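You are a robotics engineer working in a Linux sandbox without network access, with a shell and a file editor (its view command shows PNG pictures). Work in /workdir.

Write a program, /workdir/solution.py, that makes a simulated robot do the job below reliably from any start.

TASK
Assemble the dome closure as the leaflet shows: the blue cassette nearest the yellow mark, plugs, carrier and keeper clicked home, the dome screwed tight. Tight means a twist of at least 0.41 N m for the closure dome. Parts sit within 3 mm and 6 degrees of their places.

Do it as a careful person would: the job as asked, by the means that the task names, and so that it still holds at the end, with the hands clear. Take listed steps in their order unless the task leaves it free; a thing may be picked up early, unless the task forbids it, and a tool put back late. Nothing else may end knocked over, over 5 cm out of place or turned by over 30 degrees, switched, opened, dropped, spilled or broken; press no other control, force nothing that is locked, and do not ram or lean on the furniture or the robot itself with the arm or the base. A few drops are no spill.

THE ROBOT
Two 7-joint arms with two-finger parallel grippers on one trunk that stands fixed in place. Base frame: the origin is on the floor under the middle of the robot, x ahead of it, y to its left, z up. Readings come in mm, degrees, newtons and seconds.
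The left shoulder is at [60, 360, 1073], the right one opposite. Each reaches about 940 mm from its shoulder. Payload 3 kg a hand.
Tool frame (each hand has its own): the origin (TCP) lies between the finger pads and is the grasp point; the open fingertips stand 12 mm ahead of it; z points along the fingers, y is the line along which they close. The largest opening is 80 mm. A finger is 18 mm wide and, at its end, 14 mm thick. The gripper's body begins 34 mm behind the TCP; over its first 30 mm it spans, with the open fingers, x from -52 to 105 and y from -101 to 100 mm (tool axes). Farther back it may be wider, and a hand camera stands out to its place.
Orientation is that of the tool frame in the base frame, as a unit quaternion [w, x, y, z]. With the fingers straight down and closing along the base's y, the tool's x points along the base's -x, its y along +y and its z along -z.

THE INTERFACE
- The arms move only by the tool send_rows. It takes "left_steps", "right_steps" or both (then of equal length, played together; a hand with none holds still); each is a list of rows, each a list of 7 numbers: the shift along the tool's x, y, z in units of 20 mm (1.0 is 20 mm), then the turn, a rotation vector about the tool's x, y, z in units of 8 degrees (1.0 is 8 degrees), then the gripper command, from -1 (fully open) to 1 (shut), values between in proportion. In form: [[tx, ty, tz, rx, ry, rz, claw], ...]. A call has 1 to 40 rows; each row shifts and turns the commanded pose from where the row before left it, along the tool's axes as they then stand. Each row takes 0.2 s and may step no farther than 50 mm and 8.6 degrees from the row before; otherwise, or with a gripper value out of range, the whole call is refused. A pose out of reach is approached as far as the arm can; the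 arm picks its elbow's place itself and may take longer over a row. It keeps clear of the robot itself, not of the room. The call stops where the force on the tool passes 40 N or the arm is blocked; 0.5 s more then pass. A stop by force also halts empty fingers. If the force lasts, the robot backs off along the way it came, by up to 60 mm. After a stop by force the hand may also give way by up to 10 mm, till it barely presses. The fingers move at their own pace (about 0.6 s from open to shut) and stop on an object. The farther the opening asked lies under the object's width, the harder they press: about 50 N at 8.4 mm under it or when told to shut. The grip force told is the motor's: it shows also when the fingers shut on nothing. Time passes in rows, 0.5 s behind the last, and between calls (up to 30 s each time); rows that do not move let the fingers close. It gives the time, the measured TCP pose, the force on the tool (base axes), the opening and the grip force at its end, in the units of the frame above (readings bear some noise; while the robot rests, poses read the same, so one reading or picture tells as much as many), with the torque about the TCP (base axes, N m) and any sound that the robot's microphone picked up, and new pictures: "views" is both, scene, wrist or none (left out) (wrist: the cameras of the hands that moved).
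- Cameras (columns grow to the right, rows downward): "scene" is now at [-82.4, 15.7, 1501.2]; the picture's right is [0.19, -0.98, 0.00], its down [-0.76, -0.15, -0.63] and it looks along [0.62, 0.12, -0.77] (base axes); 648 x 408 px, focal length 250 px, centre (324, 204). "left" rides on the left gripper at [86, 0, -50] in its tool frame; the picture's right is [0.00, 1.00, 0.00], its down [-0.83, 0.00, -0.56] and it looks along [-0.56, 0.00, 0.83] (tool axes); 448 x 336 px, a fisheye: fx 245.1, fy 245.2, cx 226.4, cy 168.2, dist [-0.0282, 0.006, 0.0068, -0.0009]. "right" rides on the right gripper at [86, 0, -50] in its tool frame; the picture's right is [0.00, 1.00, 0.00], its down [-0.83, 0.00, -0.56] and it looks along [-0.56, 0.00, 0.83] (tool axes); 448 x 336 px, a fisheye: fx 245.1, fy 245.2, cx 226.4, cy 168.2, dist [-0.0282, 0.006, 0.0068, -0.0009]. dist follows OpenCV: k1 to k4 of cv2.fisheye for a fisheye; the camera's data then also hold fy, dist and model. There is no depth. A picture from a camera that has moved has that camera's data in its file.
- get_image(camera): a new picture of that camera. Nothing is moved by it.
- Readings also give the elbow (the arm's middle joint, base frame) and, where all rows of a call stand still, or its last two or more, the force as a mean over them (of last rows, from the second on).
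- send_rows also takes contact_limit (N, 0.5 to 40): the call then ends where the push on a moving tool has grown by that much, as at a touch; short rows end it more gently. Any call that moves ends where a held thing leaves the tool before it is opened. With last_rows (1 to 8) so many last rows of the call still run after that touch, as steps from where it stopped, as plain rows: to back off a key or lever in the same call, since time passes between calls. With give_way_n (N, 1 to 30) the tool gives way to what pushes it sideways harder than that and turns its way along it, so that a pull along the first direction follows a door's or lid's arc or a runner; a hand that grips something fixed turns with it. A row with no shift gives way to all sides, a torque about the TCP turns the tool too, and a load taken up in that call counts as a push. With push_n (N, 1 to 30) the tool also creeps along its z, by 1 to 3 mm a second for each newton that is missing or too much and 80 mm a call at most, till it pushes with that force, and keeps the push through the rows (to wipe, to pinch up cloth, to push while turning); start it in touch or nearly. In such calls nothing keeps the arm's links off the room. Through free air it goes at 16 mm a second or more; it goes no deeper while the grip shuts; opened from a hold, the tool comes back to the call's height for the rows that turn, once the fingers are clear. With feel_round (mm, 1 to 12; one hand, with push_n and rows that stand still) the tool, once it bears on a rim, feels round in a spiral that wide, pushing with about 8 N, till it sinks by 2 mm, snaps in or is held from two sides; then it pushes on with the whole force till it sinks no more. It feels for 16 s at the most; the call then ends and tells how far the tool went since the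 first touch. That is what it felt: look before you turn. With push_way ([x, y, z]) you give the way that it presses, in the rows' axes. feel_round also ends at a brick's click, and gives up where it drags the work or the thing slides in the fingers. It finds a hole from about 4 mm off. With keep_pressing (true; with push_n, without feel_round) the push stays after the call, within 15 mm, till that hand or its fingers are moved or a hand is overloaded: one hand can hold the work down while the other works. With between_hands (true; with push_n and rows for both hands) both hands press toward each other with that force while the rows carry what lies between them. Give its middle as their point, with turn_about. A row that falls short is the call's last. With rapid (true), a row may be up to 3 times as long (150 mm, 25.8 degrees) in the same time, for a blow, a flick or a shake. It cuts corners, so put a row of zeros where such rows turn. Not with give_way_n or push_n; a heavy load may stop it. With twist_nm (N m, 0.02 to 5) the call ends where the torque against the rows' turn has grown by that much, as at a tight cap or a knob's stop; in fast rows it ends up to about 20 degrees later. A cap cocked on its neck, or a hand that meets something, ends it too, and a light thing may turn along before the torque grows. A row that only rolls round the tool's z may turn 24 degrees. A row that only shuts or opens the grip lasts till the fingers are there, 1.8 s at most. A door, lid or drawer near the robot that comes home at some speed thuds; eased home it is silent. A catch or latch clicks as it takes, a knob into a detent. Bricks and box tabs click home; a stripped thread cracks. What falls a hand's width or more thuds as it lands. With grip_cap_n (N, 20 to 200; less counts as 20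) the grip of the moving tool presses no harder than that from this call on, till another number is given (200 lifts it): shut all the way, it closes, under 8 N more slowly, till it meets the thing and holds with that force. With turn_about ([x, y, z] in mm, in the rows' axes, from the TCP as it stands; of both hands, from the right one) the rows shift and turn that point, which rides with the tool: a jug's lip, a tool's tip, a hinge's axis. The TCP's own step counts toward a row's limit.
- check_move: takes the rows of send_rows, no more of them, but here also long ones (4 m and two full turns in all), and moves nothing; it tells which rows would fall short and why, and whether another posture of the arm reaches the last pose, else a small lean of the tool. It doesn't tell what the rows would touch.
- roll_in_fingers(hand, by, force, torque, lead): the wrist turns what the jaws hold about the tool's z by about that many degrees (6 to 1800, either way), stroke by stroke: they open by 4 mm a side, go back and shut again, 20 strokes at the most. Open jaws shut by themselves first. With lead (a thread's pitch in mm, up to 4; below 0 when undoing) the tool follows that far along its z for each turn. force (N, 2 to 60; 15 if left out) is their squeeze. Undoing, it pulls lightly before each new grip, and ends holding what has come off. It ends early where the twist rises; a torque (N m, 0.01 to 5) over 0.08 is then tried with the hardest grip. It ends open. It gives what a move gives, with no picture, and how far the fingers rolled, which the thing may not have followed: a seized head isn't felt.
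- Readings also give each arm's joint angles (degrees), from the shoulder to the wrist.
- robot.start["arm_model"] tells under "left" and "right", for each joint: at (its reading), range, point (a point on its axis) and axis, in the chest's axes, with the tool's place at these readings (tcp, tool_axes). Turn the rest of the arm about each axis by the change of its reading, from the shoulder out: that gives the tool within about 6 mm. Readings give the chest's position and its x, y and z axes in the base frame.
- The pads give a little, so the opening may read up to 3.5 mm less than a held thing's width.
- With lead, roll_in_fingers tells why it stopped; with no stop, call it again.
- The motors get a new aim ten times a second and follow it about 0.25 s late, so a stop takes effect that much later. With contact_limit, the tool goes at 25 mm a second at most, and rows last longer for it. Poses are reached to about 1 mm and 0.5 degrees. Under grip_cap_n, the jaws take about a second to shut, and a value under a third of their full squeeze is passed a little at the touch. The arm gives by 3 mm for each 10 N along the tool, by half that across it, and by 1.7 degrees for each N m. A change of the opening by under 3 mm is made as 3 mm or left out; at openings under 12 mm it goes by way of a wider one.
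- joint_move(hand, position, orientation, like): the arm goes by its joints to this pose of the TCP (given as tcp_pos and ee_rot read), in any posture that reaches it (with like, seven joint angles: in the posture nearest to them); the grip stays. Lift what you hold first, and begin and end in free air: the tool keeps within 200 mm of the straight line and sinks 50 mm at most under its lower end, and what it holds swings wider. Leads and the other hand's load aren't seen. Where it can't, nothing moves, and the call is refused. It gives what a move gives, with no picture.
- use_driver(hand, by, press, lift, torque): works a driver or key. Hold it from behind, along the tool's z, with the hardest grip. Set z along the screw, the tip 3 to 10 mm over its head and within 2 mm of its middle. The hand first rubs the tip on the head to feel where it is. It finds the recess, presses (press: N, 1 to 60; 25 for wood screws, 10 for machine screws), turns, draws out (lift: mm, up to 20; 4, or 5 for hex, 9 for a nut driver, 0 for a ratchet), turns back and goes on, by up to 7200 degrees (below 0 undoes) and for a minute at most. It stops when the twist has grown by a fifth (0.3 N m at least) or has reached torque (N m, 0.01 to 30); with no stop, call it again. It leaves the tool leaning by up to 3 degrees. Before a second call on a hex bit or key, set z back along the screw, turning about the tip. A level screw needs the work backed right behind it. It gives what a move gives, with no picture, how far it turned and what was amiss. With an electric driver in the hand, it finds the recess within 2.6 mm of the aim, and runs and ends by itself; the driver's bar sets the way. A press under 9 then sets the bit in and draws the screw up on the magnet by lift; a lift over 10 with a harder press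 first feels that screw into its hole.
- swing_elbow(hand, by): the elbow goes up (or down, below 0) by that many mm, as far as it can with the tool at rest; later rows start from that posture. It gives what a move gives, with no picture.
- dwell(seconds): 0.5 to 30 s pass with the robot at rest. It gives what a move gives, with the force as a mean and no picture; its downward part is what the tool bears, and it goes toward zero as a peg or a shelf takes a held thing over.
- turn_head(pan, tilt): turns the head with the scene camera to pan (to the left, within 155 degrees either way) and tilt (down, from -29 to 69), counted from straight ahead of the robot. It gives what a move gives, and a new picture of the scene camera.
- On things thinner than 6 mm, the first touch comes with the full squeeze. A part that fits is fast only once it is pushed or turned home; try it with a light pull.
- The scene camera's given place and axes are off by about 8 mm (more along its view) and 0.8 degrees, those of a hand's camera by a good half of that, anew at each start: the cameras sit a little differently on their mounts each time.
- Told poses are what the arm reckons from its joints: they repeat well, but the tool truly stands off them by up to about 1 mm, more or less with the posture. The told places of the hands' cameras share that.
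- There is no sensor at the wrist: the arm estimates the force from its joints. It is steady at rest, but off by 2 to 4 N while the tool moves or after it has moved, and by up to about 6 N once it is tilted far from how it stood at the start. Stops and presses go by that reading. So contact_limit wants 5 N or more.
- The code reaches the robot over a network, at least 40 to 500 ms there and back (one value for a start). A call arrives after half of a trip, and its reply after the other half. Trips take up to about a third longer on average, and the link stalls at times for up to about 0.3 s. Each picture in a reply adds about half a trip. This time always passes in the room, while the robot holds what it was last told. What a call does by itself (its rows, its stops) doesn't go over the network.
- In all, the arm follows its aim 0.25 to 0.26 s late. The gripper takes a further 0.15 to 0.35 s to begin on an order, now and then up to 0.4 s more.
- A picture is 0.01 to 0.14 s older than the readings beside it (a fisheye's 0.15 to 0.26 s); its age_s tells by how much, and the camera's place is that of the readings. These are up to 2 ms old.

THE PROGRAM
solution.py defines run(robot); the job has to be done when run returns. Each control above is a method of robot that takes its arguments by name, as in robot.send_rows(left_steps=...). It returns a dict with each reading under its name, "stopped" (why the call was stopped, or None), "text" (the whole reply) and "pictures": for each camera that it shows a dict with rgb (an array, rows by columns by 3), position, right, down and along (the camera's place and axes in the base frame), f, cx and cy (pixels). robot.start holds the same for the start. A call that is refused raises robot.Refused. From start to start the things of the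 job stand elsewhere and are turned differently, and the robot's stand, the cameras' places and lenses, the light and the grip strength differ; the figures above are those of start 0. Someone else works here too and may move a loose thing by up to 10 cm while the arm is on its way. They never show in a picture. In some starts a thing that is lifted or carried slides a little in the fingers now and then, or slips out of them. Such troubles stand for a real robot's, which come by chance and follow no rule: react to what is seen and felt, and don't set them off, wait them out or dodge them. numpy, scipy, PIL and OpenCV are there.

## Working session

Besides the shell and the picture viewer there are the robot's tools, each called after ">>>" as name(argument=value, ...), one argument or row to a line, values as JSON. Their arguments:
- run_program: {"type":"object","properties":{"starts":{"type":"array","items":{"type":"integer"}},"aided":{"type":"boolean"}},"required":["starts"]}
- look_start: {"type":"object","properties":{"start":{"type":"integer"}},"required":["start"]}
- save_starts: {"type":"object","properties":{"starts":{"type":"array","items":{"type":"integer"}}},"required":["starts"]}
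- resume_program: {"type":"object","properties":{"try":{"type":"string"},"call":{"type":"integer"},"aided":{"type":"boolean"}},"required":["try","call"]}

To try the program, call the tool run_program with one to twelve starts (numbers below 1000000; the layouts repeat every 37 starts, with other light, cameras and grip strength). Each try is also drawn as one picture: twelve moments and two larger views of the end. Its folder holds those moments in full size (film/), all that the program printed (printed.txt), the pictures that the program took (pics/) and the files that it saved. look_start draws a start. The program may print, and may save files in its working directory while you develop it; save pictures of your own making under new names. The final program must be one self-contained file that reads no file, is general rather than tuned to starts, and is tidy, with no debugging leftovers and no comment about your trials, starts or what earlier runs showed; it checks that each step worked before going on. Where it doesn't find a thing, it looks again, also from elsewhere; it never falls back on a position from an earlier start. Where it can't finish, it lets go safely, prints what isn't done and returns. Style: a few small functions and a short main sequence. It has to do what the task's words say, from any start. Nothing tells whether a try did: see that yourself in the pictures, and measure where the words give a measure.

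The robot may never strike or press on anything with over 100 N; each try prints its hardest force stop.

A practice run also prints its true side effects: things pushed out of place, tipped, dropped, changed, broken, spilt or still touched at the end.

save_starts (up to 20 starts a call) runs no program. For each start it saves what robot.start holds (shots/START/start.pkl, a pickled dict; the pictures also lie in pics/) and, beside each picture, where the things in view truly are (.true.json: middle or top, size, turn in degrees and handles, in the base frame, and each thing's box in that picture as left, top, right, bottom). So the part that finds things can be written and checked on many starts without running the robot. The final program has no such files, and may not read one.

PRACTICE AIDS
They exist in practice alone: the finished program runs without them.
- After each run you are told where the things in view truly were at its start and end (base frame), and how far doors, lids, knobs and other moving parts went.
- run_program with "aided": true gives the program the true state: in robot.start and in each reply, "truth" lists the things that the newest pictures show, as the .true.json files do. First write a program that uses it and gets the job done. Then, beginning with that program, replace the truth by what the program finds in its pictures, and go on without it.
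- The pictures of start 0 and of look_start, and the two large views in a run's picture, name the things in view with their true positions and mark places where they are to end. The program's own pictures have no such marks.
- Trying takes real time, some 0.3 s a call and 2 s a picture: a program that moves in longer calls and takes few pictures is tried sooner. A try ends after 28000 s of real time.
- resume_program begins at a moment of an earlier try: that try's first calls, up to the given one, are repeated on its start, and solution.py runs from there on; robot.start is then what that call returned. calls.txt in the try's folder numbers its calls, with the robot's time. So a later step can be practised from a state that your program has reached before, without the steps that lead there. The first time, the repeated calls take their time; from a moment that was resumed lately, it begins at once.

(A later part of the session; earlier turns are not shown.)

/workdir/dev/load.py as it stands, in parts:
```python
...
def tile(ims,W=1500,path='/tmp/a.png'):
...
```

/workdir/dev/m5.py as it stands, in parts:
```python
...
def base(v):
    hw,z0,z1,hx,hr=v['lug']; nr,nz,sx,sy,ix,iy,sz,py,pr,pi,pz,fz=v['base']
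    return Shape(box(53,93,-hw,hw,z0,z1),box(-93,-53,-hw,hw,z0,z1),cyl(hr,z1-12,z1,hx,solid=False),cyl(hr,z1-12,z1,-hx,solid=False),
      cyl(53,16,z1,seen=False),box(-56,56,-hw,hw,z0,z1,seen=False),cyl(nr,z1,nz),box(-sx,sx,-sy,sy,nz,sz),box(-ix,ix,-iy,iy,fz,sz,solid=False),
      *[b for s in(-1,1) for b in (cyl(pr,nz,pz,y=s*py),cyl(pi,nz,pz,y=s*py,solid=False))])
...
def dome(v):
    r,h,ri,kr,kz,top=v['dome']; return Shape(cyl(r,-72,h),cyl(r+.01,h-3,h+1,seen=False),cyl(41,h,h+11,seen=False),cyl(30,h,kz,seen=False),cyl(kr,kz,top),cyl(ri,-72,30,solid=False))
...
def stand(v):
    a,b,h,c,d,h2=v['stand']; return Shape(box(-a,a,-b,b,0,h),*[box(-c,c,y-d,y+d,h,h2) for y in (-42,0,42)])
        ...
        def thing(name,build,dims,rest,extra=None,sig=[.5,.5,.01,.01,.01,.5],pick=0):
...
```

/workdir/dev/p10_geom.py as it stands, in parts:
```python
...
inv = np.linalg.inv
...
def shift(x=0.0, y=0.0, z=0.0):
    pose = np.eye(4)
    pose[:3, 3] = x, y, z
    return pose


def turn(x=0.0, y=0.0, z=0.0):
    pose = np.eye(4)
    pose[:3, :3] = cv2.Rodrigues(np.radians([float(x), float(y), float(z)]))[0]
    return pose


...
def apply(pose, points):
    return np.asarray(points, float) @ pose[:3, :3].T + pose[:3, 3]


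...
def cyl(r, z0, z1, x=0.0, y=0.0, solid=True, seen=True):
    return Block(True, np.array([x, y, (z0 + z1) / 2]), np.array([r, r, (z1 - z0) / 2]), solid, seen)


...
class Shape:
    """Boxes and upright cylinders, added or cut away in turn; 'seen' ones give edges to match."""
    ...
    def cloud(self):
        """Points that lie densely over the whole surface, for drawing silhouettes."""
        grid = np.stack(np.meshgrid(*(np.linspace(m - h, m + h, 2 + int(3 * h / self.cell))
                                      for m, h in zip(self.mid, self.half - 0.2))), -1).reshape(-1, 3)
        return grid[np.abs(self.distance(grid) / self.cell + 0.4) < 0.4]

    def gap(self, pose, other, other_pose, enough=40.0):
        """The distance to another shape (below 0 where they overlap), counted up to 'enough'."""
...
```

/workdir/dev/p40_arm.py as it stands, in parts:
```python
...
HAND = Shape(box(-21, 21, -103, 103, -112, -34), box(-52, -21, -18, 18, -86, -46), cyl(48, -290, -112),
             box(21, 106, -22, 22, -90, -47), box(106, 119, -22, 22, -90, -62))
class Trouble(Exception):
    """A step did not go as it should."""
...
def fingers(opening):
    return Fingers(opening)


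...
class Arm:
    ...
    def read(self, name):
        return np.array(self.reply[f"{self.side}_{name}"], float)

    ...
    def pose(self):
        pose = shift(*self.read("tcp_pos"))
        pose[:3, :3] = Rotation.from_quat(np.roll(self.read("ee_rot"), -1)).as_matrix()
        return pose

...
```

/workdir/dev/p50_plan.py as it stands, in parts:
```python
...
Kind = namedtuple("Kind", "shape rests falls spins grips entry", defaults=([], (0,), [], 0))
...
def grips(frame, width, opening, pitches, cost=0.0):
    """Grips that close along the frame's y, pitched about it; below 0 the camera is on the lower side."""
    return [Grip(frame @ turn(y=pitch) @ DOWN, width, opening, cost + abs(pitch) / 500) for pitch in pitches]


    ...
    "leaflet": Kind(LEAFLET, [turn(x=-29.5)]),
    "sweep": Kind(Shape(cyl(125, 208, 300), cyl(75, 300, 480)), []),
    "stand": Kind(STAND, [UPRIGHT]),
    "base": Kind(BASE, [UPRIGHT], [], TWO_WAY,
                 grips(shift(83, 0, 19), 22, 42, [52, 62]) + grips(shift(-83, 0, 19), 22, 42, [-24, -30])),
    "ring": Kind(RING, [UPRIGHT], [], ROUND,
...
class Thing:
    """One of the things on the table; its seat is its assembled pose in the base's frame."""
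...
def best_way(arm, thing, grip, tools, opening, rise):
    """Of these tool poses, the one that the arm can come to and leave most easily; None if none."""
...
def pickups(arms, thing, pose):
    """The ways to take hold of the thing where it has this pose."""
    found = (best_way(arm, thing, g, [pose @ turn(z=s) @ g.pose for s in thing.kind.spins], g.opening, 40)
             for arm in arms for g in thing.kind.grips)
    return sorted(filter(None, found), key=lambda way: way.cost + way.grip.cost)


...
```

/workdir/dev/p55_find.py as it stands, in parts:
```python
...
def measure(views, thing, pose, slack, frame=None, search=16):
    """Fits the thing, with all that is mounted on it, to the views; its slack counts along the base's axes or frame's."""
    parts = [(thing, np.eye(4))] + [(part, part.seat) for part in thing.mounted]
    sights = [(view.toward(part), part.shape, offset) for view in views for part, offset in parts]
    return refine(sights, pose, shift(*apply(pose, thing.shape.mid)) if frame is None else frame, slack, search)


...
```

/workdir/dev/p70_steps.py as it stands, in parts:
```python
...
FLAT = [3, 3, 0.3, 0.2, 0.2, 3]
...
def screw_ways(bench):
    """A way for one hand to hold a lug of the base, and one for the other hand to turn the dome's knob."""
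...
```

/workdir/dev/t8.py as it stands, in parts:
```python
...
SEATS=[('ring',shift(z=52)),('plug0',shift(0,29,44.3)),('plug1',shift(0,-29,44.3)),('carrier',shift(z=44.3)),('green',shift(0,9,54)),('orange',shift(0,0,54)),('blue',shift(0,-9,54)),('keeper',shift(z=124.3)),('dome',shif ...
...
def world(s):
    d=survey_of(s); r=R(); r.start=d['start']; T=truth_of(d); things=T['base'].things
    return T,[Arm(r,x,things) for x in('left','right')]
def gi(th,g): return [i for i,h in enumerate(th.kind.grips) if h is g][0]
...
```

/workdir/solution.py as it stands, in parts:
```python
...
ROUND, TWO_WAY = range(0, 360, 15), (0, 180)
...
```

```bash
cd /workdir/dev; cat p60_bench.py p70_steps.py
```

```text
# ---------------------------------------------------------------- keeping track of the table

class Bench:
    """The arms and the things; the parts are listed in the leaflet's order."""

    def __init__(self, robot):
        things = self.things = []
        self.arms = [Arm(robot, side, things) for side in ("left", "right")]
        self.leaflet = Thing(things, "leaflet", "leaflet", WHITE)
        self.base = Thing(things, "base", "base", BLACK)
        self.dome = Thing(things, "dome", "dome", BLACK, shift(z=41))
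        self.cassettes = [Thing(things, f"{name} cassette", "cassette", colour, shift(0, y, 54))
                          for name, colour, y in (("green", GREEN, 9), ("orange", ORANGE, 0), ("blue", BLUE, -9))]
        self.stand = Thing(things, "stand", "stand", BLACK)
        self.carrier = Thing(things, "carrier", "carrier", GREY, shift(z=44.3))
        self.ring = Thing(things, "ring", "ring", ORANGE, shift(z=24))
        self.keeper = Thing(things, "keeper", "keeper", WHITE, shift(z=124.3))
        self.plugs = [Thing(things, f"{name} plug", "plug", RED, shift(0, y, 44.3)) for name, y in (("first", 29), ("second", -29))]
        self.parts = [self.ring, *self.plugs, self.carrier, *self.cassettes, self.keeper, self.dome]
        self.spots = None

    def go(self, way, goal):
        """Takes the way's arm to the goal, with the other one out of its way."""
        for arm in self.arms:
            if arm is not way.arm:
                arm.park()
        way.arm.travel(goal, way.angles)

    def look_at(self, point, headings=ROUND):
        """A picture from as nearly above the point as a hand can get."""
        for back, height in ((-20, 200), (60, 200), (-20, 320), (110, 320), (240, 320)):
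            tools = [shift(*point[:2], TABLE + height) @ turn(z=heading) @ shift(-back) @ DOWN for heading in headings]
            ways = list(filter(None, (best_way(arm, None, Grip(None, 80, 80, 0), tools, 80, 0) for arm in self.arms)))
            if ways:
                way = min(ways, key=lambda w: w.cost + np.linalg.norm((w.arm.pose - w.tool)[:3, 3]) / 500)
                self.go(way, way.tool)
                way.arm.grip(80)
                return [way.arm.look()]
        return []

    def overview(self, places):
        views = []
        for arm in self.arms:
            arm.park()
            arm.grip(80)
        for arm in self.arms:
            for x, y, heading in places:
                arm.travel(shift(x, y * arm.outward, 1060) @ turn(z=heading * arm.outward) @ DOWN)
                views.append(arm.look())
            arm.park()
        return views

    def survey(self):
        """Finds everything that isn't assembled yet anew, looking from more places while something is missing."""
        views, before = self.overview([(370, 200, 0), (700, 200, 0)]), self.base.pose
        missing = [t for t in self.things if t is not self.stand and t not in self.base.mounted]
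        for thing in self.things:
            thing.pose = None
        for places in ([], [(520, 60, -45), (600, 420, 30)], [(740, 100, -20), (400, 420, 70)], [(330, 100, -100)]):
            views += self.overview(places) if places else []
            missing = [thing for thing in missing if not find(views, thing)]
            if not missing:
                break
        self.place_stand()
        if set(missing) - {self.leaflet}:
            raise Trouble("not found: " + ", ".join(thing.name for thing in missing))
        if before is None:
            hull = cv2.convexHull(np.float32([t.middle[:2] for t in self.base.others + [self.base] if t is not self.leaflet]))
            self.spots = np.array([spot for spot in product(range(250, 950, 20), range(-700, 700, 20))
                                   if cv2.pointPolygonTest(hull, spot, False) >= 0], float)
        self.find_mark(views)

    def place_stand(self):
        standing = [c for c in self.cassettes if c.pose is not None and c.pose[2, 2] > 0.9 and c not in self.base.mounted]
        if len(standing) == 3:
            ends = max(product(standing, standing), key=lambda pair: np.linalg.norm(pair[0].middle - pair[1].middle))
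            (x, y, _), (dx, dy, _) = (ends[0].middle + ends[1].middle) / 2, ends[0].middle - ends[1].middle
            self.stand_pose = shift(x, y, TABLE) @ turn(z=np.degrees(np.arctan2(-dx, dy)))
        self.stand.pose = getattr(self, "stand_pose", None)

    def find_mark(self, views):
        """Turns the base's frame so that the yellow mark lies on its -y side."""
        base, mark = self.base, np.array(list(product(range(-8, 9, 2), range(-55, -48), (16, 22))), float)
        heading = np.degrees(np.arctan2(base.pose[1, 0], base.pose[0, 0]))
        for side in (None, 0, 90, -90):
            if side is not None:
                views = self.look_at(base.middle, heading + side + np.array([-20, 0, 20] if side else [0, 180]))
                base.put(measure(views, base, base.pose, FLAT).pose)
            yellow = [max([np.percentile(-sample(v.tints, v.project(apply(base.pose @ flip, mark)))[..., 2], 90) for v in views
                           if v.sees(apply(base.pose @ flip, mark[None])).all()], default=0) for flip in (UPRIGHT, HALF_TURN)]
            note('mark', np.round(yellow, 2))
            if max(yellow) > max(0.25, min(yellow) + 0.18):
                return base.put(base.pose @ (UPRIGHT if yellow[0] > yellow[1] else HALF_TURN))
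        raise Trouble("the yellow mark isn't seen")

    def search(self, thing):
        """Finds a thing again that has been moved or has fallen."""
        if thing is self.base or thing.pose is None or not find(self.look_at(thing.middle), thing):
            self.survey()


# ---------------------------------------------------------------- the steps of the job

FLAT = [3, 3, 0.3, 0.2, 0.2, 3]
HELD = [2.5, 0.5, 2.5, 0.8, 4, 0.8]


def track(view, thing, slack=FLAT):
    """Corrects the pose of a thing that should be about where it was; returns how it has shifted."""
    fit = measure([view], thing, thing.pose, slack)
    note(thing.name, 'tracked', fit, thing.pose)
    if fit.quality < 0.3:
        raise Trouble(f"the {thing.name} isn't where it was", thing)
    change = fit.pose @ inv(thing.pose)
    thing.put(fit.pose)
    return change


def check_load(arm, grip, view):
    """Checks that the part is still held, and measures how."""
    part = arm.load
    if abs(arm.width - grip.width + 1) > 3 or arm.width < 1.5:
        raise Trouble(f"the {part.name} isn't held")
    fit = measure([view], part, part.pose, HELD, arm.pose)
    note(part.name, 'held', fit, part.pose, arm.pose)
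    if fit.quality < 0.3:
        raise Trouble(f"the {part.name} has slid in the fingers")
    part.pose, part.in_hand = fit.pose, inv(arm.pose) @ fit.pose


def reach_for(bench, way, thing):
    """Brings the open fingers round the thing, checking on the way that it still is where it was seen."""
    arm, tool, before = way.arm, way.tool, thing.pose
    bench.go(way, tool @ shift(z=-50))
    arm.grip(way.grip.opening)
    view = arm.look()
    if thing.seat is not None and thing not in bench.base.mounted:
        if not find([view], thing):
            raise Trouble(f"the {thing.name} isn't where it was", thing)
        likes = [thing.pose @ turn(z=spin) for spin in thing.kind.spins]
        like = min(likes, key=lambda pose: np.linalg.norm(turn_between(before, pose)))
        if np.linalg.norm(apply(like - before, thing.shape.mid)) > 10 or np.linalg.norm(turn_between(before, like)) > 20:
            return None
        thing.pose = before
        fit = measure([view], thing, before, FLAT)
    tool = off_table(track(view, thing) @ tool, way.grip.opening)
    arm.move(tool @ shift(z=-25), pace=10, contact_limit=15)
    arm.move(tool, pace=5, contact_limit=12)
    change = track(arm.look(), thing)
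    if np.linalg.norm((change @ tool - tool)[:3, 3]) > 4:
        raise Trouble(f"the {thing.name} has been moved", thing)
    return change @ tool


def take(bench, way, part):
    arm, tool = way.arm, reach_for(bench, way, part)
    if tool is None:
        return False
    arm.grip(0, grip_cap_n=20 if part is bench.ring else 200)
    arm.load, part.in_hand = part, inv(tool) @ part.pose
    arm.move(lifted(arm.pose, 45), pace=10)
    check_load(arm, way.grip, arm.look())
    return True


def let_go(arm, opening):
    arm.load = None
    arm.grip(opening)
    arm.move(arm.pose @ shift(z=-50), pace=15)


def put_down(bench, arm, grip, stages):
    """Sets the held part on the table, in the first of these poses that the arm can reach."""
    part = arm.load
    way = next(filter(None, (placing(arm, part, grip, part.in_hand, stage) for stage in stages)), None)
    if not way:
        raise Trouble(f"no place to put the {part.name}")
    bench.go(way, lifted(way.tool, 25))
    arm.glide(lifted(way.tool, -1.5), pace=4, contact_limit=6)
    let_go(arm, grip.width + 12)


def line_up(bench, arm, grip, drop):
    """Brings the held part just over its seat; returns the seat's pose."""
    part, base = arm.load, bench.base
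    way = placing(arm, part, grip, part.in_hand, lifted(base.pose @ part.seat, drop))
    if not way:
        raise Trouble(f"the {part.name} can't be set in as it is held")
    seat = way.tool @ part.in_hand
    bench.go(way, lifted(way.tool, part.kind.entry + 15))
    for _ in range(2):
        view = arm.look()
        seat = track(view, base) @ seat
        check_load(arm, grip, view)
        arm.move(lifted(seat, part.kind.entry + 3) @ inv(part.in_hand), pace=4, contact_limit=8)
    return seat


def press_home(arm):
    """Pushes straight down, harder and harder, till a click is heard."""
    before = arm.clicks
    for force in (15, 22, 30):
        if arm.clicks == before:
            arm.send([np.zeros(6)] * 7, push_n=force, push_way=(-arm.pose[2, :3]).tolist())
            say(arm, f'push{force}')
    if arm.clicks == before:
        arm.glide(lifted(arm.pose, -5), pace=0.7)
        say(arm, f'shove')
    return arm.clicks > before


def set_in(bench, arm, grip):
    """Sets the held part into its seat and lets go."""
    part, clicks = arm.load, arm.clicks
    seat = line_up(bench, arm, grip, 28 if part is bench.ring else 0)
    arm.glide(lifted(seat, 0 if part is bench.ring else -4) @ inv(part.in_hand), pace=3, contact_limit=6)
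    say(arm, 'in'); note('   off', show(inv(seat) @ part.pose))
    if part in (*bench.plugs, bench.carrier, bench.keeper):
        if arm.clicks == clicks and not press_home(arm):
            raise Trouble(f"the {part.name} doesn't click home")
    elif (part.pose - seat)[2, 3] > 3:
        raise Trouble(f"the {part.name} doesn't go all the way down")
    let_go(arm, grip.width + 10)
    part.pose = bench.base.pose @ part.seat
    fit = measure([arm.look()], part, part.pose, [1.5, 1.5, 3, 3, 3, 2])
    note(part.name, 'seated', fit, part.pose)
    bench.base.mounted.append(part)


def mount(bench, part):
    """Takes a part to its seat, by way of the table where it needs a new grip."""
    for attempt in range(8):
        seat = lifted(bench.base.pose @ part.seat, 28 if part is bench.ring else 0)
        move = plan(bench.arms, part, seat, stages(part, bench.spots))
        note('PLAN', part.name, move.pick.arm.side, [i for i, g in enumerate(part.kind.grips) if g is move.pick.grip], round(move.cost, 1), 'direct' if move.goal is seat else show(move.goal))
        if take(bench, move.pick, part):
            if move.goal is seat:
                return set_in(bench, move.pick.arm, move.pick.grip)
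            put_down(bench, move.pick.arm, move.pick.grip, [move.goal])


def screw_ways(bench):
    """A way for one hand to hold a lug of the base, and one for the other hand to turn the dome's knob."""
    base, dome, knob = bench.base, bench.dome, bench.dome.kind.grips[0]
    sweep = Thing(bench.things, "turning hand", "sweep", None)
    sweep.pose = base.pose
    holds = pickups(bench.arms, base, base.pose)
    bench.things.remove(sweep)
    pairs = []
    for hold in holds:
        arm = next(arm for arm in bench.arms if arm is not hold.arm)
        way = best_way(arm, dome, knob, [dome.pose @ turn(z=s) @ knob.pose for s in ROUND], knob.opening, 40)
        pairs += [(hold, way)] if way else []
    if not pairs:
        raise Trouble("no way to hold the base and turn the dome")
    return min(pairs, key=lambda pair: pair[0].cost + pair[1].cost)
```

```bash
cd /workdir/dev; for f in load.py x_truth.py x_log.py sv.py t8.py t10.py t7.py sh2.py mkres.py build.sh x_res.py x3.py; do echo "## $f"; cat $f; done; ps aux | grep python | head
```

```text
## load.py
import pickle,time,json,glob
for f in sorted(glob.glob('/workdir/dev/p[0-9]*.py')): exec(open(f).read())
np.set_printoptions(precision=2,suppress=True,linewidth=200)
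def start_of(s): return pickle.load(open(f'/workdir/shots/{s}/start.pkl','rb'))
def things_of(s):
    th={}
    for c in ['scene','left','right']:
        for t in json.load(open(f'/workdir/shots/{s}/pics/000_{c}.true.json'))['things']: th[(t['name'],tuple(t['centre']))]=t
    return list(th.values())
def tile(ims,W=1500,path='/tmp/a.png'):
    rows=[[]]
    for im in ims:
        if rows[-1] and sum(i.shape[1] for i in rows[-1])+im.shape[1]>W: rows.append([])
        rows[-1].append(im)
    W=max(sum(i.shape[1] for i in r) for r in rows); out=[]
    for r in rows:
        H=max(i.shape[0] for i in r); R=np.hstack([np.pad(i,((0,H-i.shape[0]),(0,0),(0,0))) for i in r]); out.append(np.pad(R,((0,0),(0,W-R.shape[1]),(0,0))))
    cv2.imwrite(path,np.vstack(out))
def note(*a): pass
## x_truth.py

# dev only: truth -> poses
def truth_pose(t):
    n=t['name']; c=np.array(t['centre'],float); Y=turn(z=t['yaw']); lying=t['tilt']>45
    if n=='closure base': return 'base',shift(c[0],c[1],TABLE)@Y
    if n=='slotted stand': return 'stand',shift(c[0],c[1],TABLE)@Y
    if n=='leaflet': return 'leaflet',shift(c[0],c[1],TABLE)@Y@shift(y=-97)@turn(x=-29.5)
    if n=='sealing ring': return 'ring',shift(*c)@Y@shift(z=-4)
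    if n=='port plug': return 'plug',(shift(c[0],c[1],TABLE+7.9)@Y@turn(y=-90) if lying else shift(*c)@Y)@shift(z=-10.7)
    if n=='cassette carrier': return 'carrier',shift(*c)@Y@(turn(x=90) if lying else np.eye(4))@shift(z=-34)
    if n=='cassette keeper': return 'keeper',shift(*c)@Y@shift(z=-7)
    if n=='closure dome': return 'dome',shift(*c)@Y@(turn(x=-90) if lying else np.eye(4))@shift(z=-72)
    if 'splice' in n: return n.split()[0],shift(*c)@Y@shift(z=-40)
    return None,None
def things_from(truth):
    out={}; things=[]
    for t in truth:
        n,p=truth_pose(t)
        if n is None: continue
        kind='cassette' if n in('green','blue','orange') else n
        if n=='plug': n='plug1' if 'plug0' in out else 'plug0'
        out[n]=Thing(things,n,kind,COL[n]); out[n].pose=p
    return out
def show(T): return np.r_[T[:3,3],turn_between(np.eye(4),T)].round(1)

COL=dict(leaflet=WHITE,base=BLACK,dome=BLACK,green=GREEN,blue=BLUE,orange=ORANGE,carrier=GREY,ring=ORANGE,keeper=WHITE,plug0=RED,plug1=RED,stand=BLACK)
## x_log.py

import pickle
LOG=[]
class Spy:
    def __init__(s,r): s.r=r; s.start=r.start; s.Refused=r.Refused; s.n=0
    def __getattr__(s,name):
        f=getattr(s.r,name)
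        def g(**k):
            r=f(**k); s.n+=1; LOG.append((name,k,r)); return r
        return g
def save_log(): pickle.dump(LOG,open('log.pkl','wb'))
def say(arm,tag=''):
    r=arm.reply
    extra=[l for l in r['text'].split('\n') if not l.startswith(('t:','left_','right_','chest','head pan','truth','left joints allow','right joints allow')) and l.strip()]
    print(f"[{arm.robot.n}] t{r['t']:.0f} {tag} {arm.read('tcp_pos')} F{np.array(r.get(arm.side+'_mean force',arm.read('contact_force')))} T{arm.read('torque')} w{arm.width} g{arm.read('grip_force')}",' | '.join(e[:70] if e.startswith('stopped in') else e[:250] for e in extra))
def tell(arm,*names):
    for t in arm.reply.get('truth') or []:
        if any(n in t['name'] for n in names): print('   truth',t['name'],t['centre'],t['yaw'],t['tilt'],t.get('foot_top_z'))

def note(*a):
    a=list(a)
    for i,f in enumerate(a):
        if isinstance(f,Fit):
            old=a[i+1]; fr=a[i+2] if len(a)>i+2 else None
            d=show(f.pose) if old is None else np.r_[(f.pose-old)[:3,3],turn_between(old,f.pose)].round(1) if fr is None else show(inv(fr)@f.pose@inv(old)@fr)
            a=a[:i]+[f'q{f.quality:.2f} n{f.count}',d]; break
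    print(' ',*a,flush=True)
## sv.py
exec(open('/workdir/dev/load.py').read()); exec(open('/workdir/dev/x_truth.py').read())
import sys
def survey_of(s): return pickle.load(open(sorted(glob.glob(f'/workdir/runs/*_start{s}/survey.pkl'))[-1],'rb'))
def truth_of(d):
    u={}
    for t in d['truth']: u[(t['name'],tuple(np.round(t['centre'],-1)))]=t
    return things_from(list(u.values()))
if __name__=='__main__':
    ims=[]
    for s in eval(sys.argv[1]):
        d=survey_of(s); ims+= [d['scene']['rgb'][...,::-1]]+[v[0]['rgb'][::-1,::-1,::-1] for v in d['views']]
    tile(ims,1560)
## t8.py
exec(open('/workdir/dev/sv.py').read().split("\nif __n"+"ame__")[0])
class R: pass
SEATS=[('ring',shift(z=52)),('plug0',shift(0,29,44.3)),('plug1',shift(0,-29,44.3)),('carrier',shift(z=44.3)),('green',shift(0,9,54)),('orange',shift(0,0,54)),('blue',shift(0,-9,54)),('keeper',shift(z=124.3)),('dome',shift(z=41))]
def hull_spots(T):
    P=np.array([t.middle[:2] for n,t in T.items() if n!='leaflet'],np.float32)
    H=cv2.convexHull(P)
    return np.array([(x,y) for x in range(250,950,20) for y in range(-600,600,20) if cv2.pointPolygonTest(H,(x,y),True)>=0],float)
def world(s):
    d=survey_of(s); r=R(); r.start=d['start']; T=truth_of(d); things=T['base'].things
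    return T,[Arm(r,x,things) for x in('left','right')]
def gi(th,g): return [i for i,h in enumerate(th.kind.grips) if h is g][0]
if __name__=='__main__':
  for s in eval(sys.argv[1]):
    T,arms=world(s); spots=hull_spots(T); out=[]; t0=time.time()
    for n,rel in SEATS:
        th=T[n]; seat=T['base'].pose@rel; txt=n[:2]+':'
        if len(sys.argv)<3 or n.rstrip('01') in sys.argv[2]:
          for k in range(4):
            try: m=plan(arms,th,seat,spots)
            except Trouble as e: txt+='XX '+str(e)[:14]; break
            txt+=f"{m.pick.arm.side[0]}{gi(th,m.pick.grip)}({m.cost:.1f})"
            th.pose=m.goal
            if m.goal is seat: break
          else: txt+='XX'
          out.append(txt)
        th.pose=seat if n!='ring' else T['base'].pose@shift(z=24)
    print(s,f'{time.time()-t0:.0f}s',' '.join(out),flush=True)
## t10.py
exec(open('t8.py').read().split("\nif __n"+"ame__")[0])
for s in eval(sys.argv[1]):
    T,arms=world(s); b=R(); b.base=T['base']; b.dome=T['dome']; b.things=b.base.things; b.arms=arms
    for m,rel in SEATS: T[m].pose=T['base'].pose@(rel if m!='ring' else shift(z=24))
    try:
        h,w=screw_ways(b); print(s,h.arm.side[0],gi(b.base,h.grip),f'{h.cost:.1f} {w.cost:.1f}',end=' | ')
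    except Trouble: print(s,'XXX',[(w.arm.side[0],gi(b.base,w.grip)) for w in pickups(arms,b.base,b.base.pose)],end=' | ')
## t7.py
exec(open('t3.py').read().split("if __name__")[0])
def plot(T,W=380):
    im=np.full((W,W,3),255,np.uint8); sc=W/1000
    f=lambda P:np.int32(np.c_[(550-P[:,1])*sc,(1150-P[:,0])*sc])
    for sy in(360,-360):
        c=tuple(f(np.array([[60,sy]]))[0]); cv2.circle(im,c,int(795*sc),(200,200,255),1); cv2.circle(im,c,int(890*sc),(220,220,220),1)
    for n,t in T.items():
        P=apply(t.pose,t.shape.cloud)
        if n=='leaflet': P=P[np.abs(t.shape.cloud[:,1])<3]
        col={'plug':(0,0,255),'ring':(0,128,255),'keep':(200,0,200),'carr':(150,150,0),'leaf':(0,160,0)}.get(n[:4],(0,0,0))
        for p in f(P): cv2.circle(im,tuple(p),0,col,-1)
    return im
if __name__=='__main__':
  ims=[]
  for s in eval(sys.argv[1]):
    T=things_from(things_of(s)); im=plot(T); cv2.putText(im,str(s),(5,20),0,.7,(0,0,0),2); ims.append(im); print(s,'leaflet' in T,end='; ')
  tile(ims,1530)
## sh2.py
# contact sheet of pictures in a Spy log: sh2.py run 'list of call numbers' scale
exec(open('/workdir/dev/load.py').read())
import sys
d=glob.glob(f'/workdir/runs/{sys.argv[1]}*')[0]
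L=pickle.load(open(d+'/log.pkl','rb'))
if len(sys.argv)<3:
    print([(i+1,list(l[2]['pictures'])[0][0]) for i,l in enumerate(L) if l[2].get('pictures')]); sys.exit()
sc=float(sys.argv[3]) if len(sys.argv)>3 else 1.5
crop=eval(sys.argv[4]) if len(sys.argv)>4 else None
ims=[]
for i in eval(sys.argv[2]):
    for c,p in (L[i-1][2].get('pictures') or {}).items():
        im=p['rgb'][...,::-1]
        if crop and c!='scene': im=im[crop[1]:crop[3],crop[0]:crop[2]]
        if c!='scene': im=im[::-1,::-1]
        im=cv2.resize(im,None,fx=sc,fy=sc,interpolation=cv2.INTER_CUBIC); im=(255*(im/255.)**0.7).astype(np.uint8)
        cv2.putText(im,f"{i} {c}",(5,20),0,0.6,(0,255,255),2); ims.append(im)
tile(ims,1400)
## mkres.py
# mkres.py START -> x_res.py with arm model and first truth embedded (dev only)
exec(open('/workdir/dev/load.py').read())
import sys
s=int(sys.argv[1]); st=start_of(s)
open('x_res.py','w').write(f"\nMODEL={st['arm_model']!r}\nCHEST={st['chest position']!r}\nTRUTH={things_of(s)!r}\n")
## build.sh
#!/bin/bash
# build.sh [extra files]  -> solution.py
cd /workdir/dev; cat p[0-9]*.py "$@" > ../solution.py; python -m py_compile ../solution.py && rm -rf ../__pycache__
## x_res.py

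MODEL={'left': {'at': [8.32, -8.28, 6.35, 132.3, 1.09, 55.91, 14.0], 'range': [[-164.0, 164.0], [-99.0, 99.0], [-164.0, 164.0], [6.0, 174.0], [-164.0, 164.0], [-33.0, 179.0], [-209.0, 119.0]], 'point': [[60.0, 360.0, 0.0], [60.0, 360.0, 0.0], [15.0, 366.6, 312.7], [94.0, 345.8, 324.5], [447.1, 256.2, 177.7], [447.1, 256.2, 177.7], [532.5, 234.9, 70.7]], 'axis': [[0.0, 0.0, -1.0], [0.1448, 0.9895, 0.0], [0.1424, -0.0208, -0.9896], [0.2522, 0.9675, 0.0159], [-0.8038, 0.2003, 0.5602], [0.2419, 0.9703, 0.0001], [-0.0003, -0.0001, 1.0]], 'slides': [False, False, False, False, False, False, False], 'tcp': [532.5, 234.9, -29.3], 'tool_axes': [[-1.0, 0.0, -0.0003], [0.0, 1.0, 0.0001], [0.0003, 0.0001, -1.0]]}, 'right': {'at': [13.26, -0.17, 6.33, 127.91, -0.01, 52.22, 19.51], 'range': [[-164.0, 164.0], [-99.0, 99.0], [-164.0, 164.0], [6.0, 174.0], [-164.0, 164.0], [-33.0, 179.0], [-209.0, 119.0]], 'point': [[60.0, -360.0, 0.0], [60.0, -360.0, 0.0], [59.1, -360.2, 316.0], [136.8, -332.6, 316.2], [470.5, -213.9, 146.5], [470.5, -213.9, 146.5], [553.5, -184.4, 39.5]], 'axis': [[0.0, 0.0, 1.0], [-0.2293, 0.9734, 0.0], [-0.0029, -0.0007, 1.0], [-0.3352, 0.9422, -0.0003], [0.7452, 0.2649, -0.612], [-0.3352, 0.9421, -0.0004], [0.0008, -0.0001, -1.0]], 'slides': [False, False, False, False, False, False, False], 'tcp': [553.6, -184.4, -60.5], 'tool_axes': [[-1.0, -0.0014, -0.0008], [-0.0014, 1.0, -0.0001], [0.0008, -0.0001, -1.0]]}}
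CHEST=[-0.0, -0.0, 1072.9]
TRUTH=[{'name': 'closure base', 'centre': [707.0, 33.0, 766.0], 'size': [186.0, 106.0, 52.0], 'yaw': 158.0, 'tilt': 0, 'foot_top_z': [740.0, 792.0], 'box': [314, 129, 384, 224]}, {'name': 'blue splice cassette', 'centre': [599.0, 190.0, 788.0], 'size': [49.0, 6.0, 80.0], 'yaw': -16.0, 'tilt': 0, 'foot_top_z': [748.0, 828.0], 'box': [437, 130, 463, 165]}, {'name': 'orange splice cassette', 'centre': [611.0, 230.0, 788.0], 'size': [49.0, 6.0, 80.0], 'yaw': -16.0, 'tilt': 0, 'foot_top_z': [748.0, 828.0], 'box': [448, 139, 471, 170]}, {'name': 'green splice cassette', 'centre': [588.0, 149.0, 788.0], 'size': [49.0, 6.0, 80.0], 'yaw': -16.0, 'tilt': 0, 'foot_top_z': [748.0, 828.0], 'box': [411, 111, 453, 159]}, {'name': 'sealing ring', 'centre': [640.0, -151.0, 744.0], 'size': [98.0, 98.0, 8.0], 'yaw': 116.0, 'tilt': 0, 'foot_top_z': [740.0, 748.0], 'box': [212, 111, 279, 172]}, {'name': 'port plug', 'centre': [485.0, -7.0, 748.0], 'size': [16.0, 16.0, 22.0], 'yaw': 71.0, 'tilt': 90, 'foot_top_z': [740.0, 756.0], 'box': [343, 36, 363, 54]}, {'name': 'port plug', 'centre': [582.0, -33.0, 748.0], 'size': [16.0, 16.0, 22.0], 'yaw': -162.0, 'tilt': 90, 'foot_top_z': [740.0, 756.0], 'box': [322, 101, 334, 120]}, {'name': 'cassette carrier', 'centre': [529.0, -89.0, 755.0], 'size': [58.0, 30.0, 68.0], 'yaw': -1.0, 'tilt': 90, 'foot_top_z': [740.0, 770.0], 'box': [265, 46, 332, 99]}, {'name': 'cassette keeper', 'centre': [787.0, -152.0, 747.0], 'size': [56.0, 31.0, 14.0], 'yaw': 35.0, 'tilt': 0, 'foot_top_z': [740.0, 754.0], 'box': [225, 201, 257, 230]}, {'name': 'closure dome', 'centre': [908.0, -93.0, 787.0], 'size': [94.0, 94.0, 144.0], 'yaw': 58.0, 'tilt': 90, 'foot_top_z': [733.0, 841.0], 'box': [230, 238, 302, 303]}, {'name': 'slotted stand', 'centre':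 [599.0, 190.0, 753.0], 'size': [72.0, 128.0, 26.0], 'yaw': -16.0, 'tilt': 0, 'foot_top_z': [740.0, 766.0], 'box': [394, 95, 453, 153]}, {'name': 'leaflet', 'centre': [876.0, 242.0, 873.0], 'size': [420.0, 193.0, 265.0], 'yaw': -53.0, 'tilt': 0, 'foot_top_z': [740.0, 1005.0], 'box': [313, 166, 500, 362]}]
## x3.py

def run(robot):
    np.set_printoptions(precision=2,suppress=True,linewidth=200)
    out={'views':[],'truth':list(robot.start['truth']),'start':{k:v for k,v in robot.start.items() if k!='pictures'}}
    arms=[Arm(robot,s,[]) for s in('left','right')]
    for a in arms:
        a.calibrate(); a.park()
    for a,s in zip(arms,(1,-1)):
        for x in (370,620):
            a.travel(shift(x,s*200,1060)@DOWN)
            v=a.look(); out['views'].append((v.lens,v.pose,a.pose)); out['truth']+=a.reply.get('truth') or []
        a.park()
    pickle.dump(out,open('survey.pkl','wb'))
agent     4183  0.0  0.0   4320  2680 ?        S    06:24   0:00 grep python
```

View /workdir/start0/pics/000_scene.png

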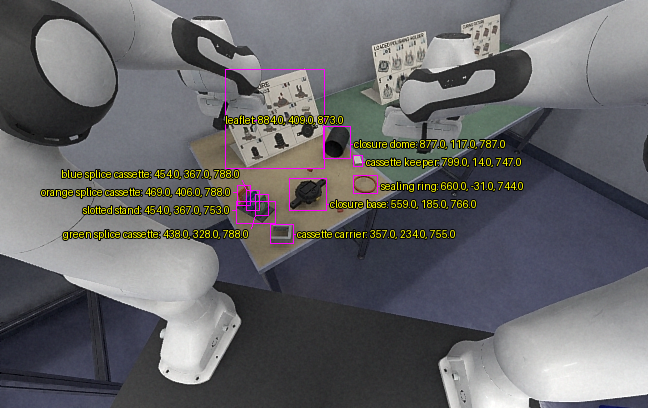

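```bash
cd /workdir/dev; export OMP_NUM_THREADS=1 OPENBLAS_NUM_THREADS=1; cat /tmp/o1 | tail -30; cat > t11.py <<'E'
exec(open('t8.py').read().split("\nif __n"+"ame__")[0])
for s in eval(sys.argv[1]):
    T,arms=world(s); base,dome=T['base'],T['dome']; things=base.things
    for m,rel in SEATS: T[m].pose=T['base'].pose@(rel if m!='ring' else shift(z=24))
    knob=dome.kind.grips[0]
    ws=[best_way(a,dome,knob,[dome.pose@turn(z=s)@knob.pose for s in ROUND],62,40) for a in arms]
    h0=pickups(arms,base,base.pose)
    sw=Thing(things,'s','sweep',None); sw.pose=base.pose
    h1=pickups(arms,base,base.pose)
    print(s,[w and round(w.cost,1) for w in ws],[(w.arm.side[0],gi(base,w.grip)) for w in h0],[(w.arm.side[0],gi(base,w.grip)) for w in h1])
    for g in base.kind.grips:
        if s==37: 
            tool=base.pose@g.pose
            print('  ',HAND.gap(tool,sw.shape,sw.pose), HAND.gap(tool,dome.shape,dome.pose), fingers(42).gap(tool,dome.shape,dome.pose))
E
python t11.py "range(37,42)"
```

```text
37 plug1 0.45 err(3,90)  low (0.52, 'green') 35s
38  low (0.49, 'green') 31s
39  low (0.43, 'green') 28s
40  low (0.45, 'green') 28s
41 plug1 0.68 err(1,10)  low (0.51, 'green') 9s
42  low (0.42, 'green') 33s
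43  low (0.48, 'green') 35s
44 leaflet MISSED 0 green 0.51 err(78,87) blue 0.87 err(971,9) orange MISSED 0  low (0.58, 'base') 14s
45  low (0.5, 'green') 31s
46  low (0.48, 'green') 29s
47  low (0.41, 'green') 31s
48  low (0.53, 'blue') 31s
49  low (0.48, 'green') 30s
50  low (0.52, 'green') 26s
51  low (0.51, 'carrier') 33s
52 leaflet MISSED 0 green 0.48 err(3,8)  low (0.51, 'orange') 27s
53  low (0.46, 'green') 23s
54 [no truth leaflet]  low (0.46, 'blue') 28s
55  low (0.52, 'blue') 34s
56  low (0.45, 'blue') 20s
57  low (0.44, 'green') 32s
58  low (0.46, 'green') 33s
59  low (0.41, 'green') 26s
60  low (0.53, 'green') 30s
37 [np.float64(0.1), np.float64(0.1)] [('r', 0), ('r', 2), ('l', 2), ('l', 3), ('r', 3)] []
   39.81718754149085 7.776389034996079 31.782405321222218
   40.0 27.734551209065074 30.21546726547178
   -9.495683679662974 7.324935268101861 29.324309153364197
   10.126933041053576 14.072874082364493 33.447441116742354
38 [np.float64(0.1), np.float64(0.1)] [('r', 2), ('r', 3), ('r', 0), ('l', 2)] []
39 [np.float64(0.1), np.float64(0.1)] [('l', 0), ('r', 2), ('r', 3), ('l', 2), ('l', 3)] []
40 [np.float64(0.1), np.float64(0.1)] [('r', 2), ('l', 2), ('r', 3), ('l', 3), ('l', 0), ('r', 0)] []
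41 [np.float64(0.1), np.float64(0.1)] [('l', 0), ('r', 2), ('r', 3), ('r', 0), ('l', 2)] []
```

```bash
cd /workdir/dev; export OMP_NUM_THREADS=1 OPENBLAS_NUM_THREADS=1; cat > t12.py <<'E'
exec(open('t8.py').read().split("\nif __n"+"ame__")[0])
def plot(T,W=500):
    im=np.full((W,W,3),255,np.uint8); sc=W/1200
    f=lambda P:np.int32(np.c_[(650-P[:,1])*sc,(1200-P[:,0])*sc])
    for sy in(360,-360):
        c=tuple(f(np.array([[60,sy]]))[0]); cv2.circle(im,c,int(795*sc),(200,200,255),1); cv2.circle(im,c,5,(0,0,255),-1)
    for n,t in T.items():
        P=apply(t.pose,t.shape.cloud)
        if n=='leaflet': P=P[np.abs(t.shape.cloud[:,1])<3]
        col={'plug':(0,0,255),'ring':(0,128,255),'keep':(200,0,200),'carr':(150,150,0),'leaf':(0,160,0)}.get(n[:4],(0,0,0))
        for p in f(P): cv2.circle(im,tuple(p),0,col,-1)
    return im
if __name__=='__main__':
  ims=[]
  for s in eval(sys.argv[1]):
    T,arms=world(s); im=plot(T); cv2.putText(im,str(s),(5,20),0,.7,(0,0,0),2); ims.append(im)
  tile(ims,1530)
E
python t12.py "[43,52,51,61,70,71]"
```

```text
(no output)
```

View /tmp/a.png

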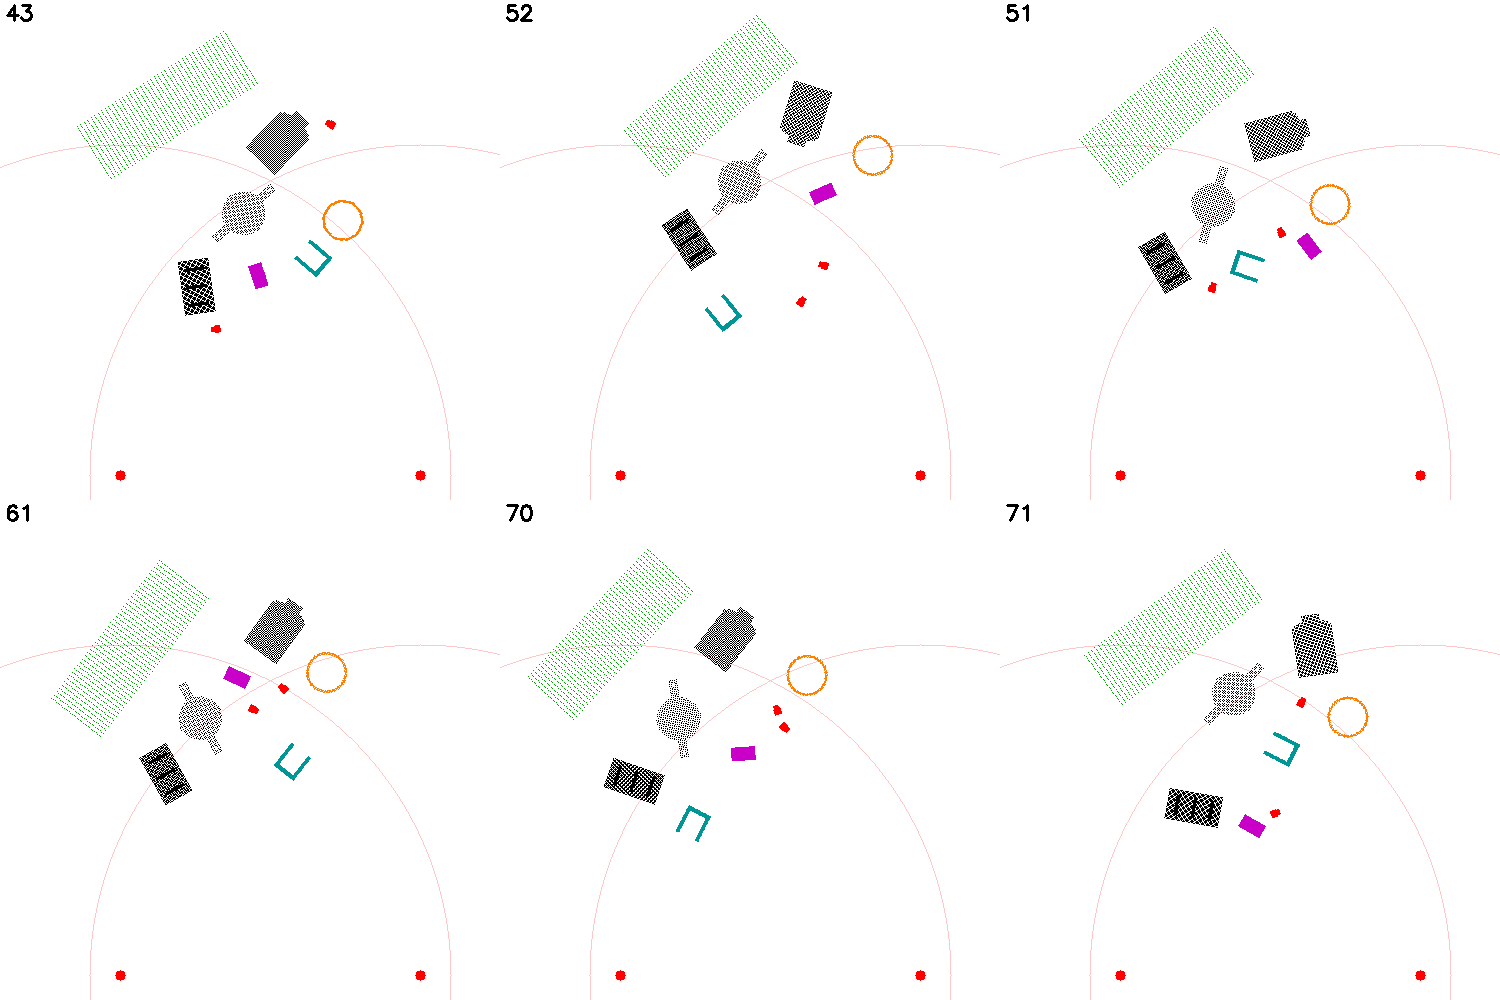

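```bash
cd /workdir/runs; ls; ls 018*; grep -il "side" */*.txt | head; tail -5 018*/calls.txt
```

```text
002_start1
004_start16
005_start16
006_start16
007_start32
007_start4
008_start4
009_start4
010_start4
011_start32
012_start32
012_start7
013_start32
014_start32
015_start7
016_start7
017_start36
018_start36
019_start37
020_start38
020_start39
020_start40
020_start41
020_start42
020_start43
020_start44
020_start45
020_start46
020_start47
020_start48
020_start49
021_start50
021_start51
021_start52
021_start53
021_start54
021_start55
021_start56
021_start57
021_start58
021_start59
021_start60
021_start61
022_start62
022_start63
022_start64
022_start65
022_start66
022_start67
022_start68
022_start69
022_start70
022_start71
022_start72
022_start73
calls.txt
film
film.png
log.pkl
pics
printed.txt
solution.py
93 171.5 s send_rows
94 172.6 s send_rows
95 174.4 s send_rows
96 177.2 s send_rows
97 180.1 s send_rows
```

```bash
cd /workdir/dev; export OMP_NUM_THREADS=1 OPENBLAS_NUM_THREADS=1; pkill -f f5.py
python - <<'E'
import re
s=open('p70_steps.py').read()
s=s.replace("""        thing.pose = before
        fit = measure([view], thing, before, FLAT)
""","""        thing.pose = like
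        tool = like @ inv(before) @ tool if thing.kind.spins is not ROUND else tool
""") if False else s
i=s.index('def screw_ways')
s=s[:i]+'''def screw_ways(bench):
    """A way for one hand to hold a lug of the base, and one for the other hand to turn the dome's knob."""
    base, dome, knob = bench.base, bench.dome, bench.dome.kind.grips[0]
    pairs = []
    for hold in pickups(bench.arms, base, base.pose):
        arm = next(arm for arm in bench.arms if arm is not hold.arm)
        way = best_way(arm, dome, knob, [dome.pose @ turn(z=s) @ knob.pose for s in ROUND], knob.opening, 40)
        room = HAND.gap(hold.tool, SWEEP, base.pose)
        pairs += [(hold.cost + way.cost - room / 20, hold, way)] if way else []
    if not pairs:
        raise Trouble("no way to hold the base and turn the dome")
    return min(pairs, key=lambda pair: pair[0])[1:]
'''
s=s.replace("        fit = measure([view], thing, before, FLAT)\n","")
s=s.replace('HELD = [','SWEEP = Shape(cyl(125, 208, 300), cyl(75, 300, 480))\nHELD = [')
open('p70_steps.py','w').write(s)
s=open('p50_plan.py').read()
s=s.replace('''    "sweep": Kind(Shape(cyl(125, 208, 300), cyl(75, 300, 480)), []),\n''','')
s=s.replace("grips(shift(83, 0, 19), 22, 42, [52, 62]) + grips(shift(-83, 0, 19), 22, 42, [-24, -30])","grips(shift(85, 0, 20), 22, 42, [50, 55]) + grips(shift(-85, 0, 20), 22, 42, [-26, -32])")
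open('p50_plan.py','w').write(s)
E
python t10.py "range(37,74)"
```

```text
37 r 0 0.4 0.1 | 38 r 0 0.4 0.1 | 39 l 0 0.4 0.1 | 40 l 0 0.4 0.1 | 41 l 0 0.4 0.1 | 42 l 0 0.5 0.1 | 43 XXX [] | 44 l 0 0.4 0.1 | 45 r 0 0.4 0.1 | 46 l 0 0.4 0.1 | 47 l 0 0.4 0.1 | 48 r 0 0.4 0.1 | 49 l 0 0.4 0.1 | 50 r 3 0.6 0.1 | 51 r 2 1.8 0.1 | 52 XXX [] | 53 l 0 0.5 0.1 | 54 r 0 0.4 0.1 | 55 r 0 0.4 0.1 | 56 r 0 0.3 0.2 | 57 l 0 0.4 0.1 | 58 r 0 0.4 0.1 | 59 r 0 0.5 0.1 | 60 l 0 0.4 0.1 | 61 r 0 1.0 0.1 | 62 r 3 0.8 0.1 | 63 r 0 0.4 0.1 | 64 r 0 0.4 0.1 | 65 r 0 0.6 0.1 | 66 r 0 0.5 0.1 | 67 r 0 0.5 0.1 | 68 l 0 0.3 0.1 | 69 l 0 0.4 0.1 | 70 r 3 0.7 0.1 | 71 r 3 1.9 0.1 | 72 l 0 0.4 0.1 | 73 r 3 0.9 0.1 | 
```

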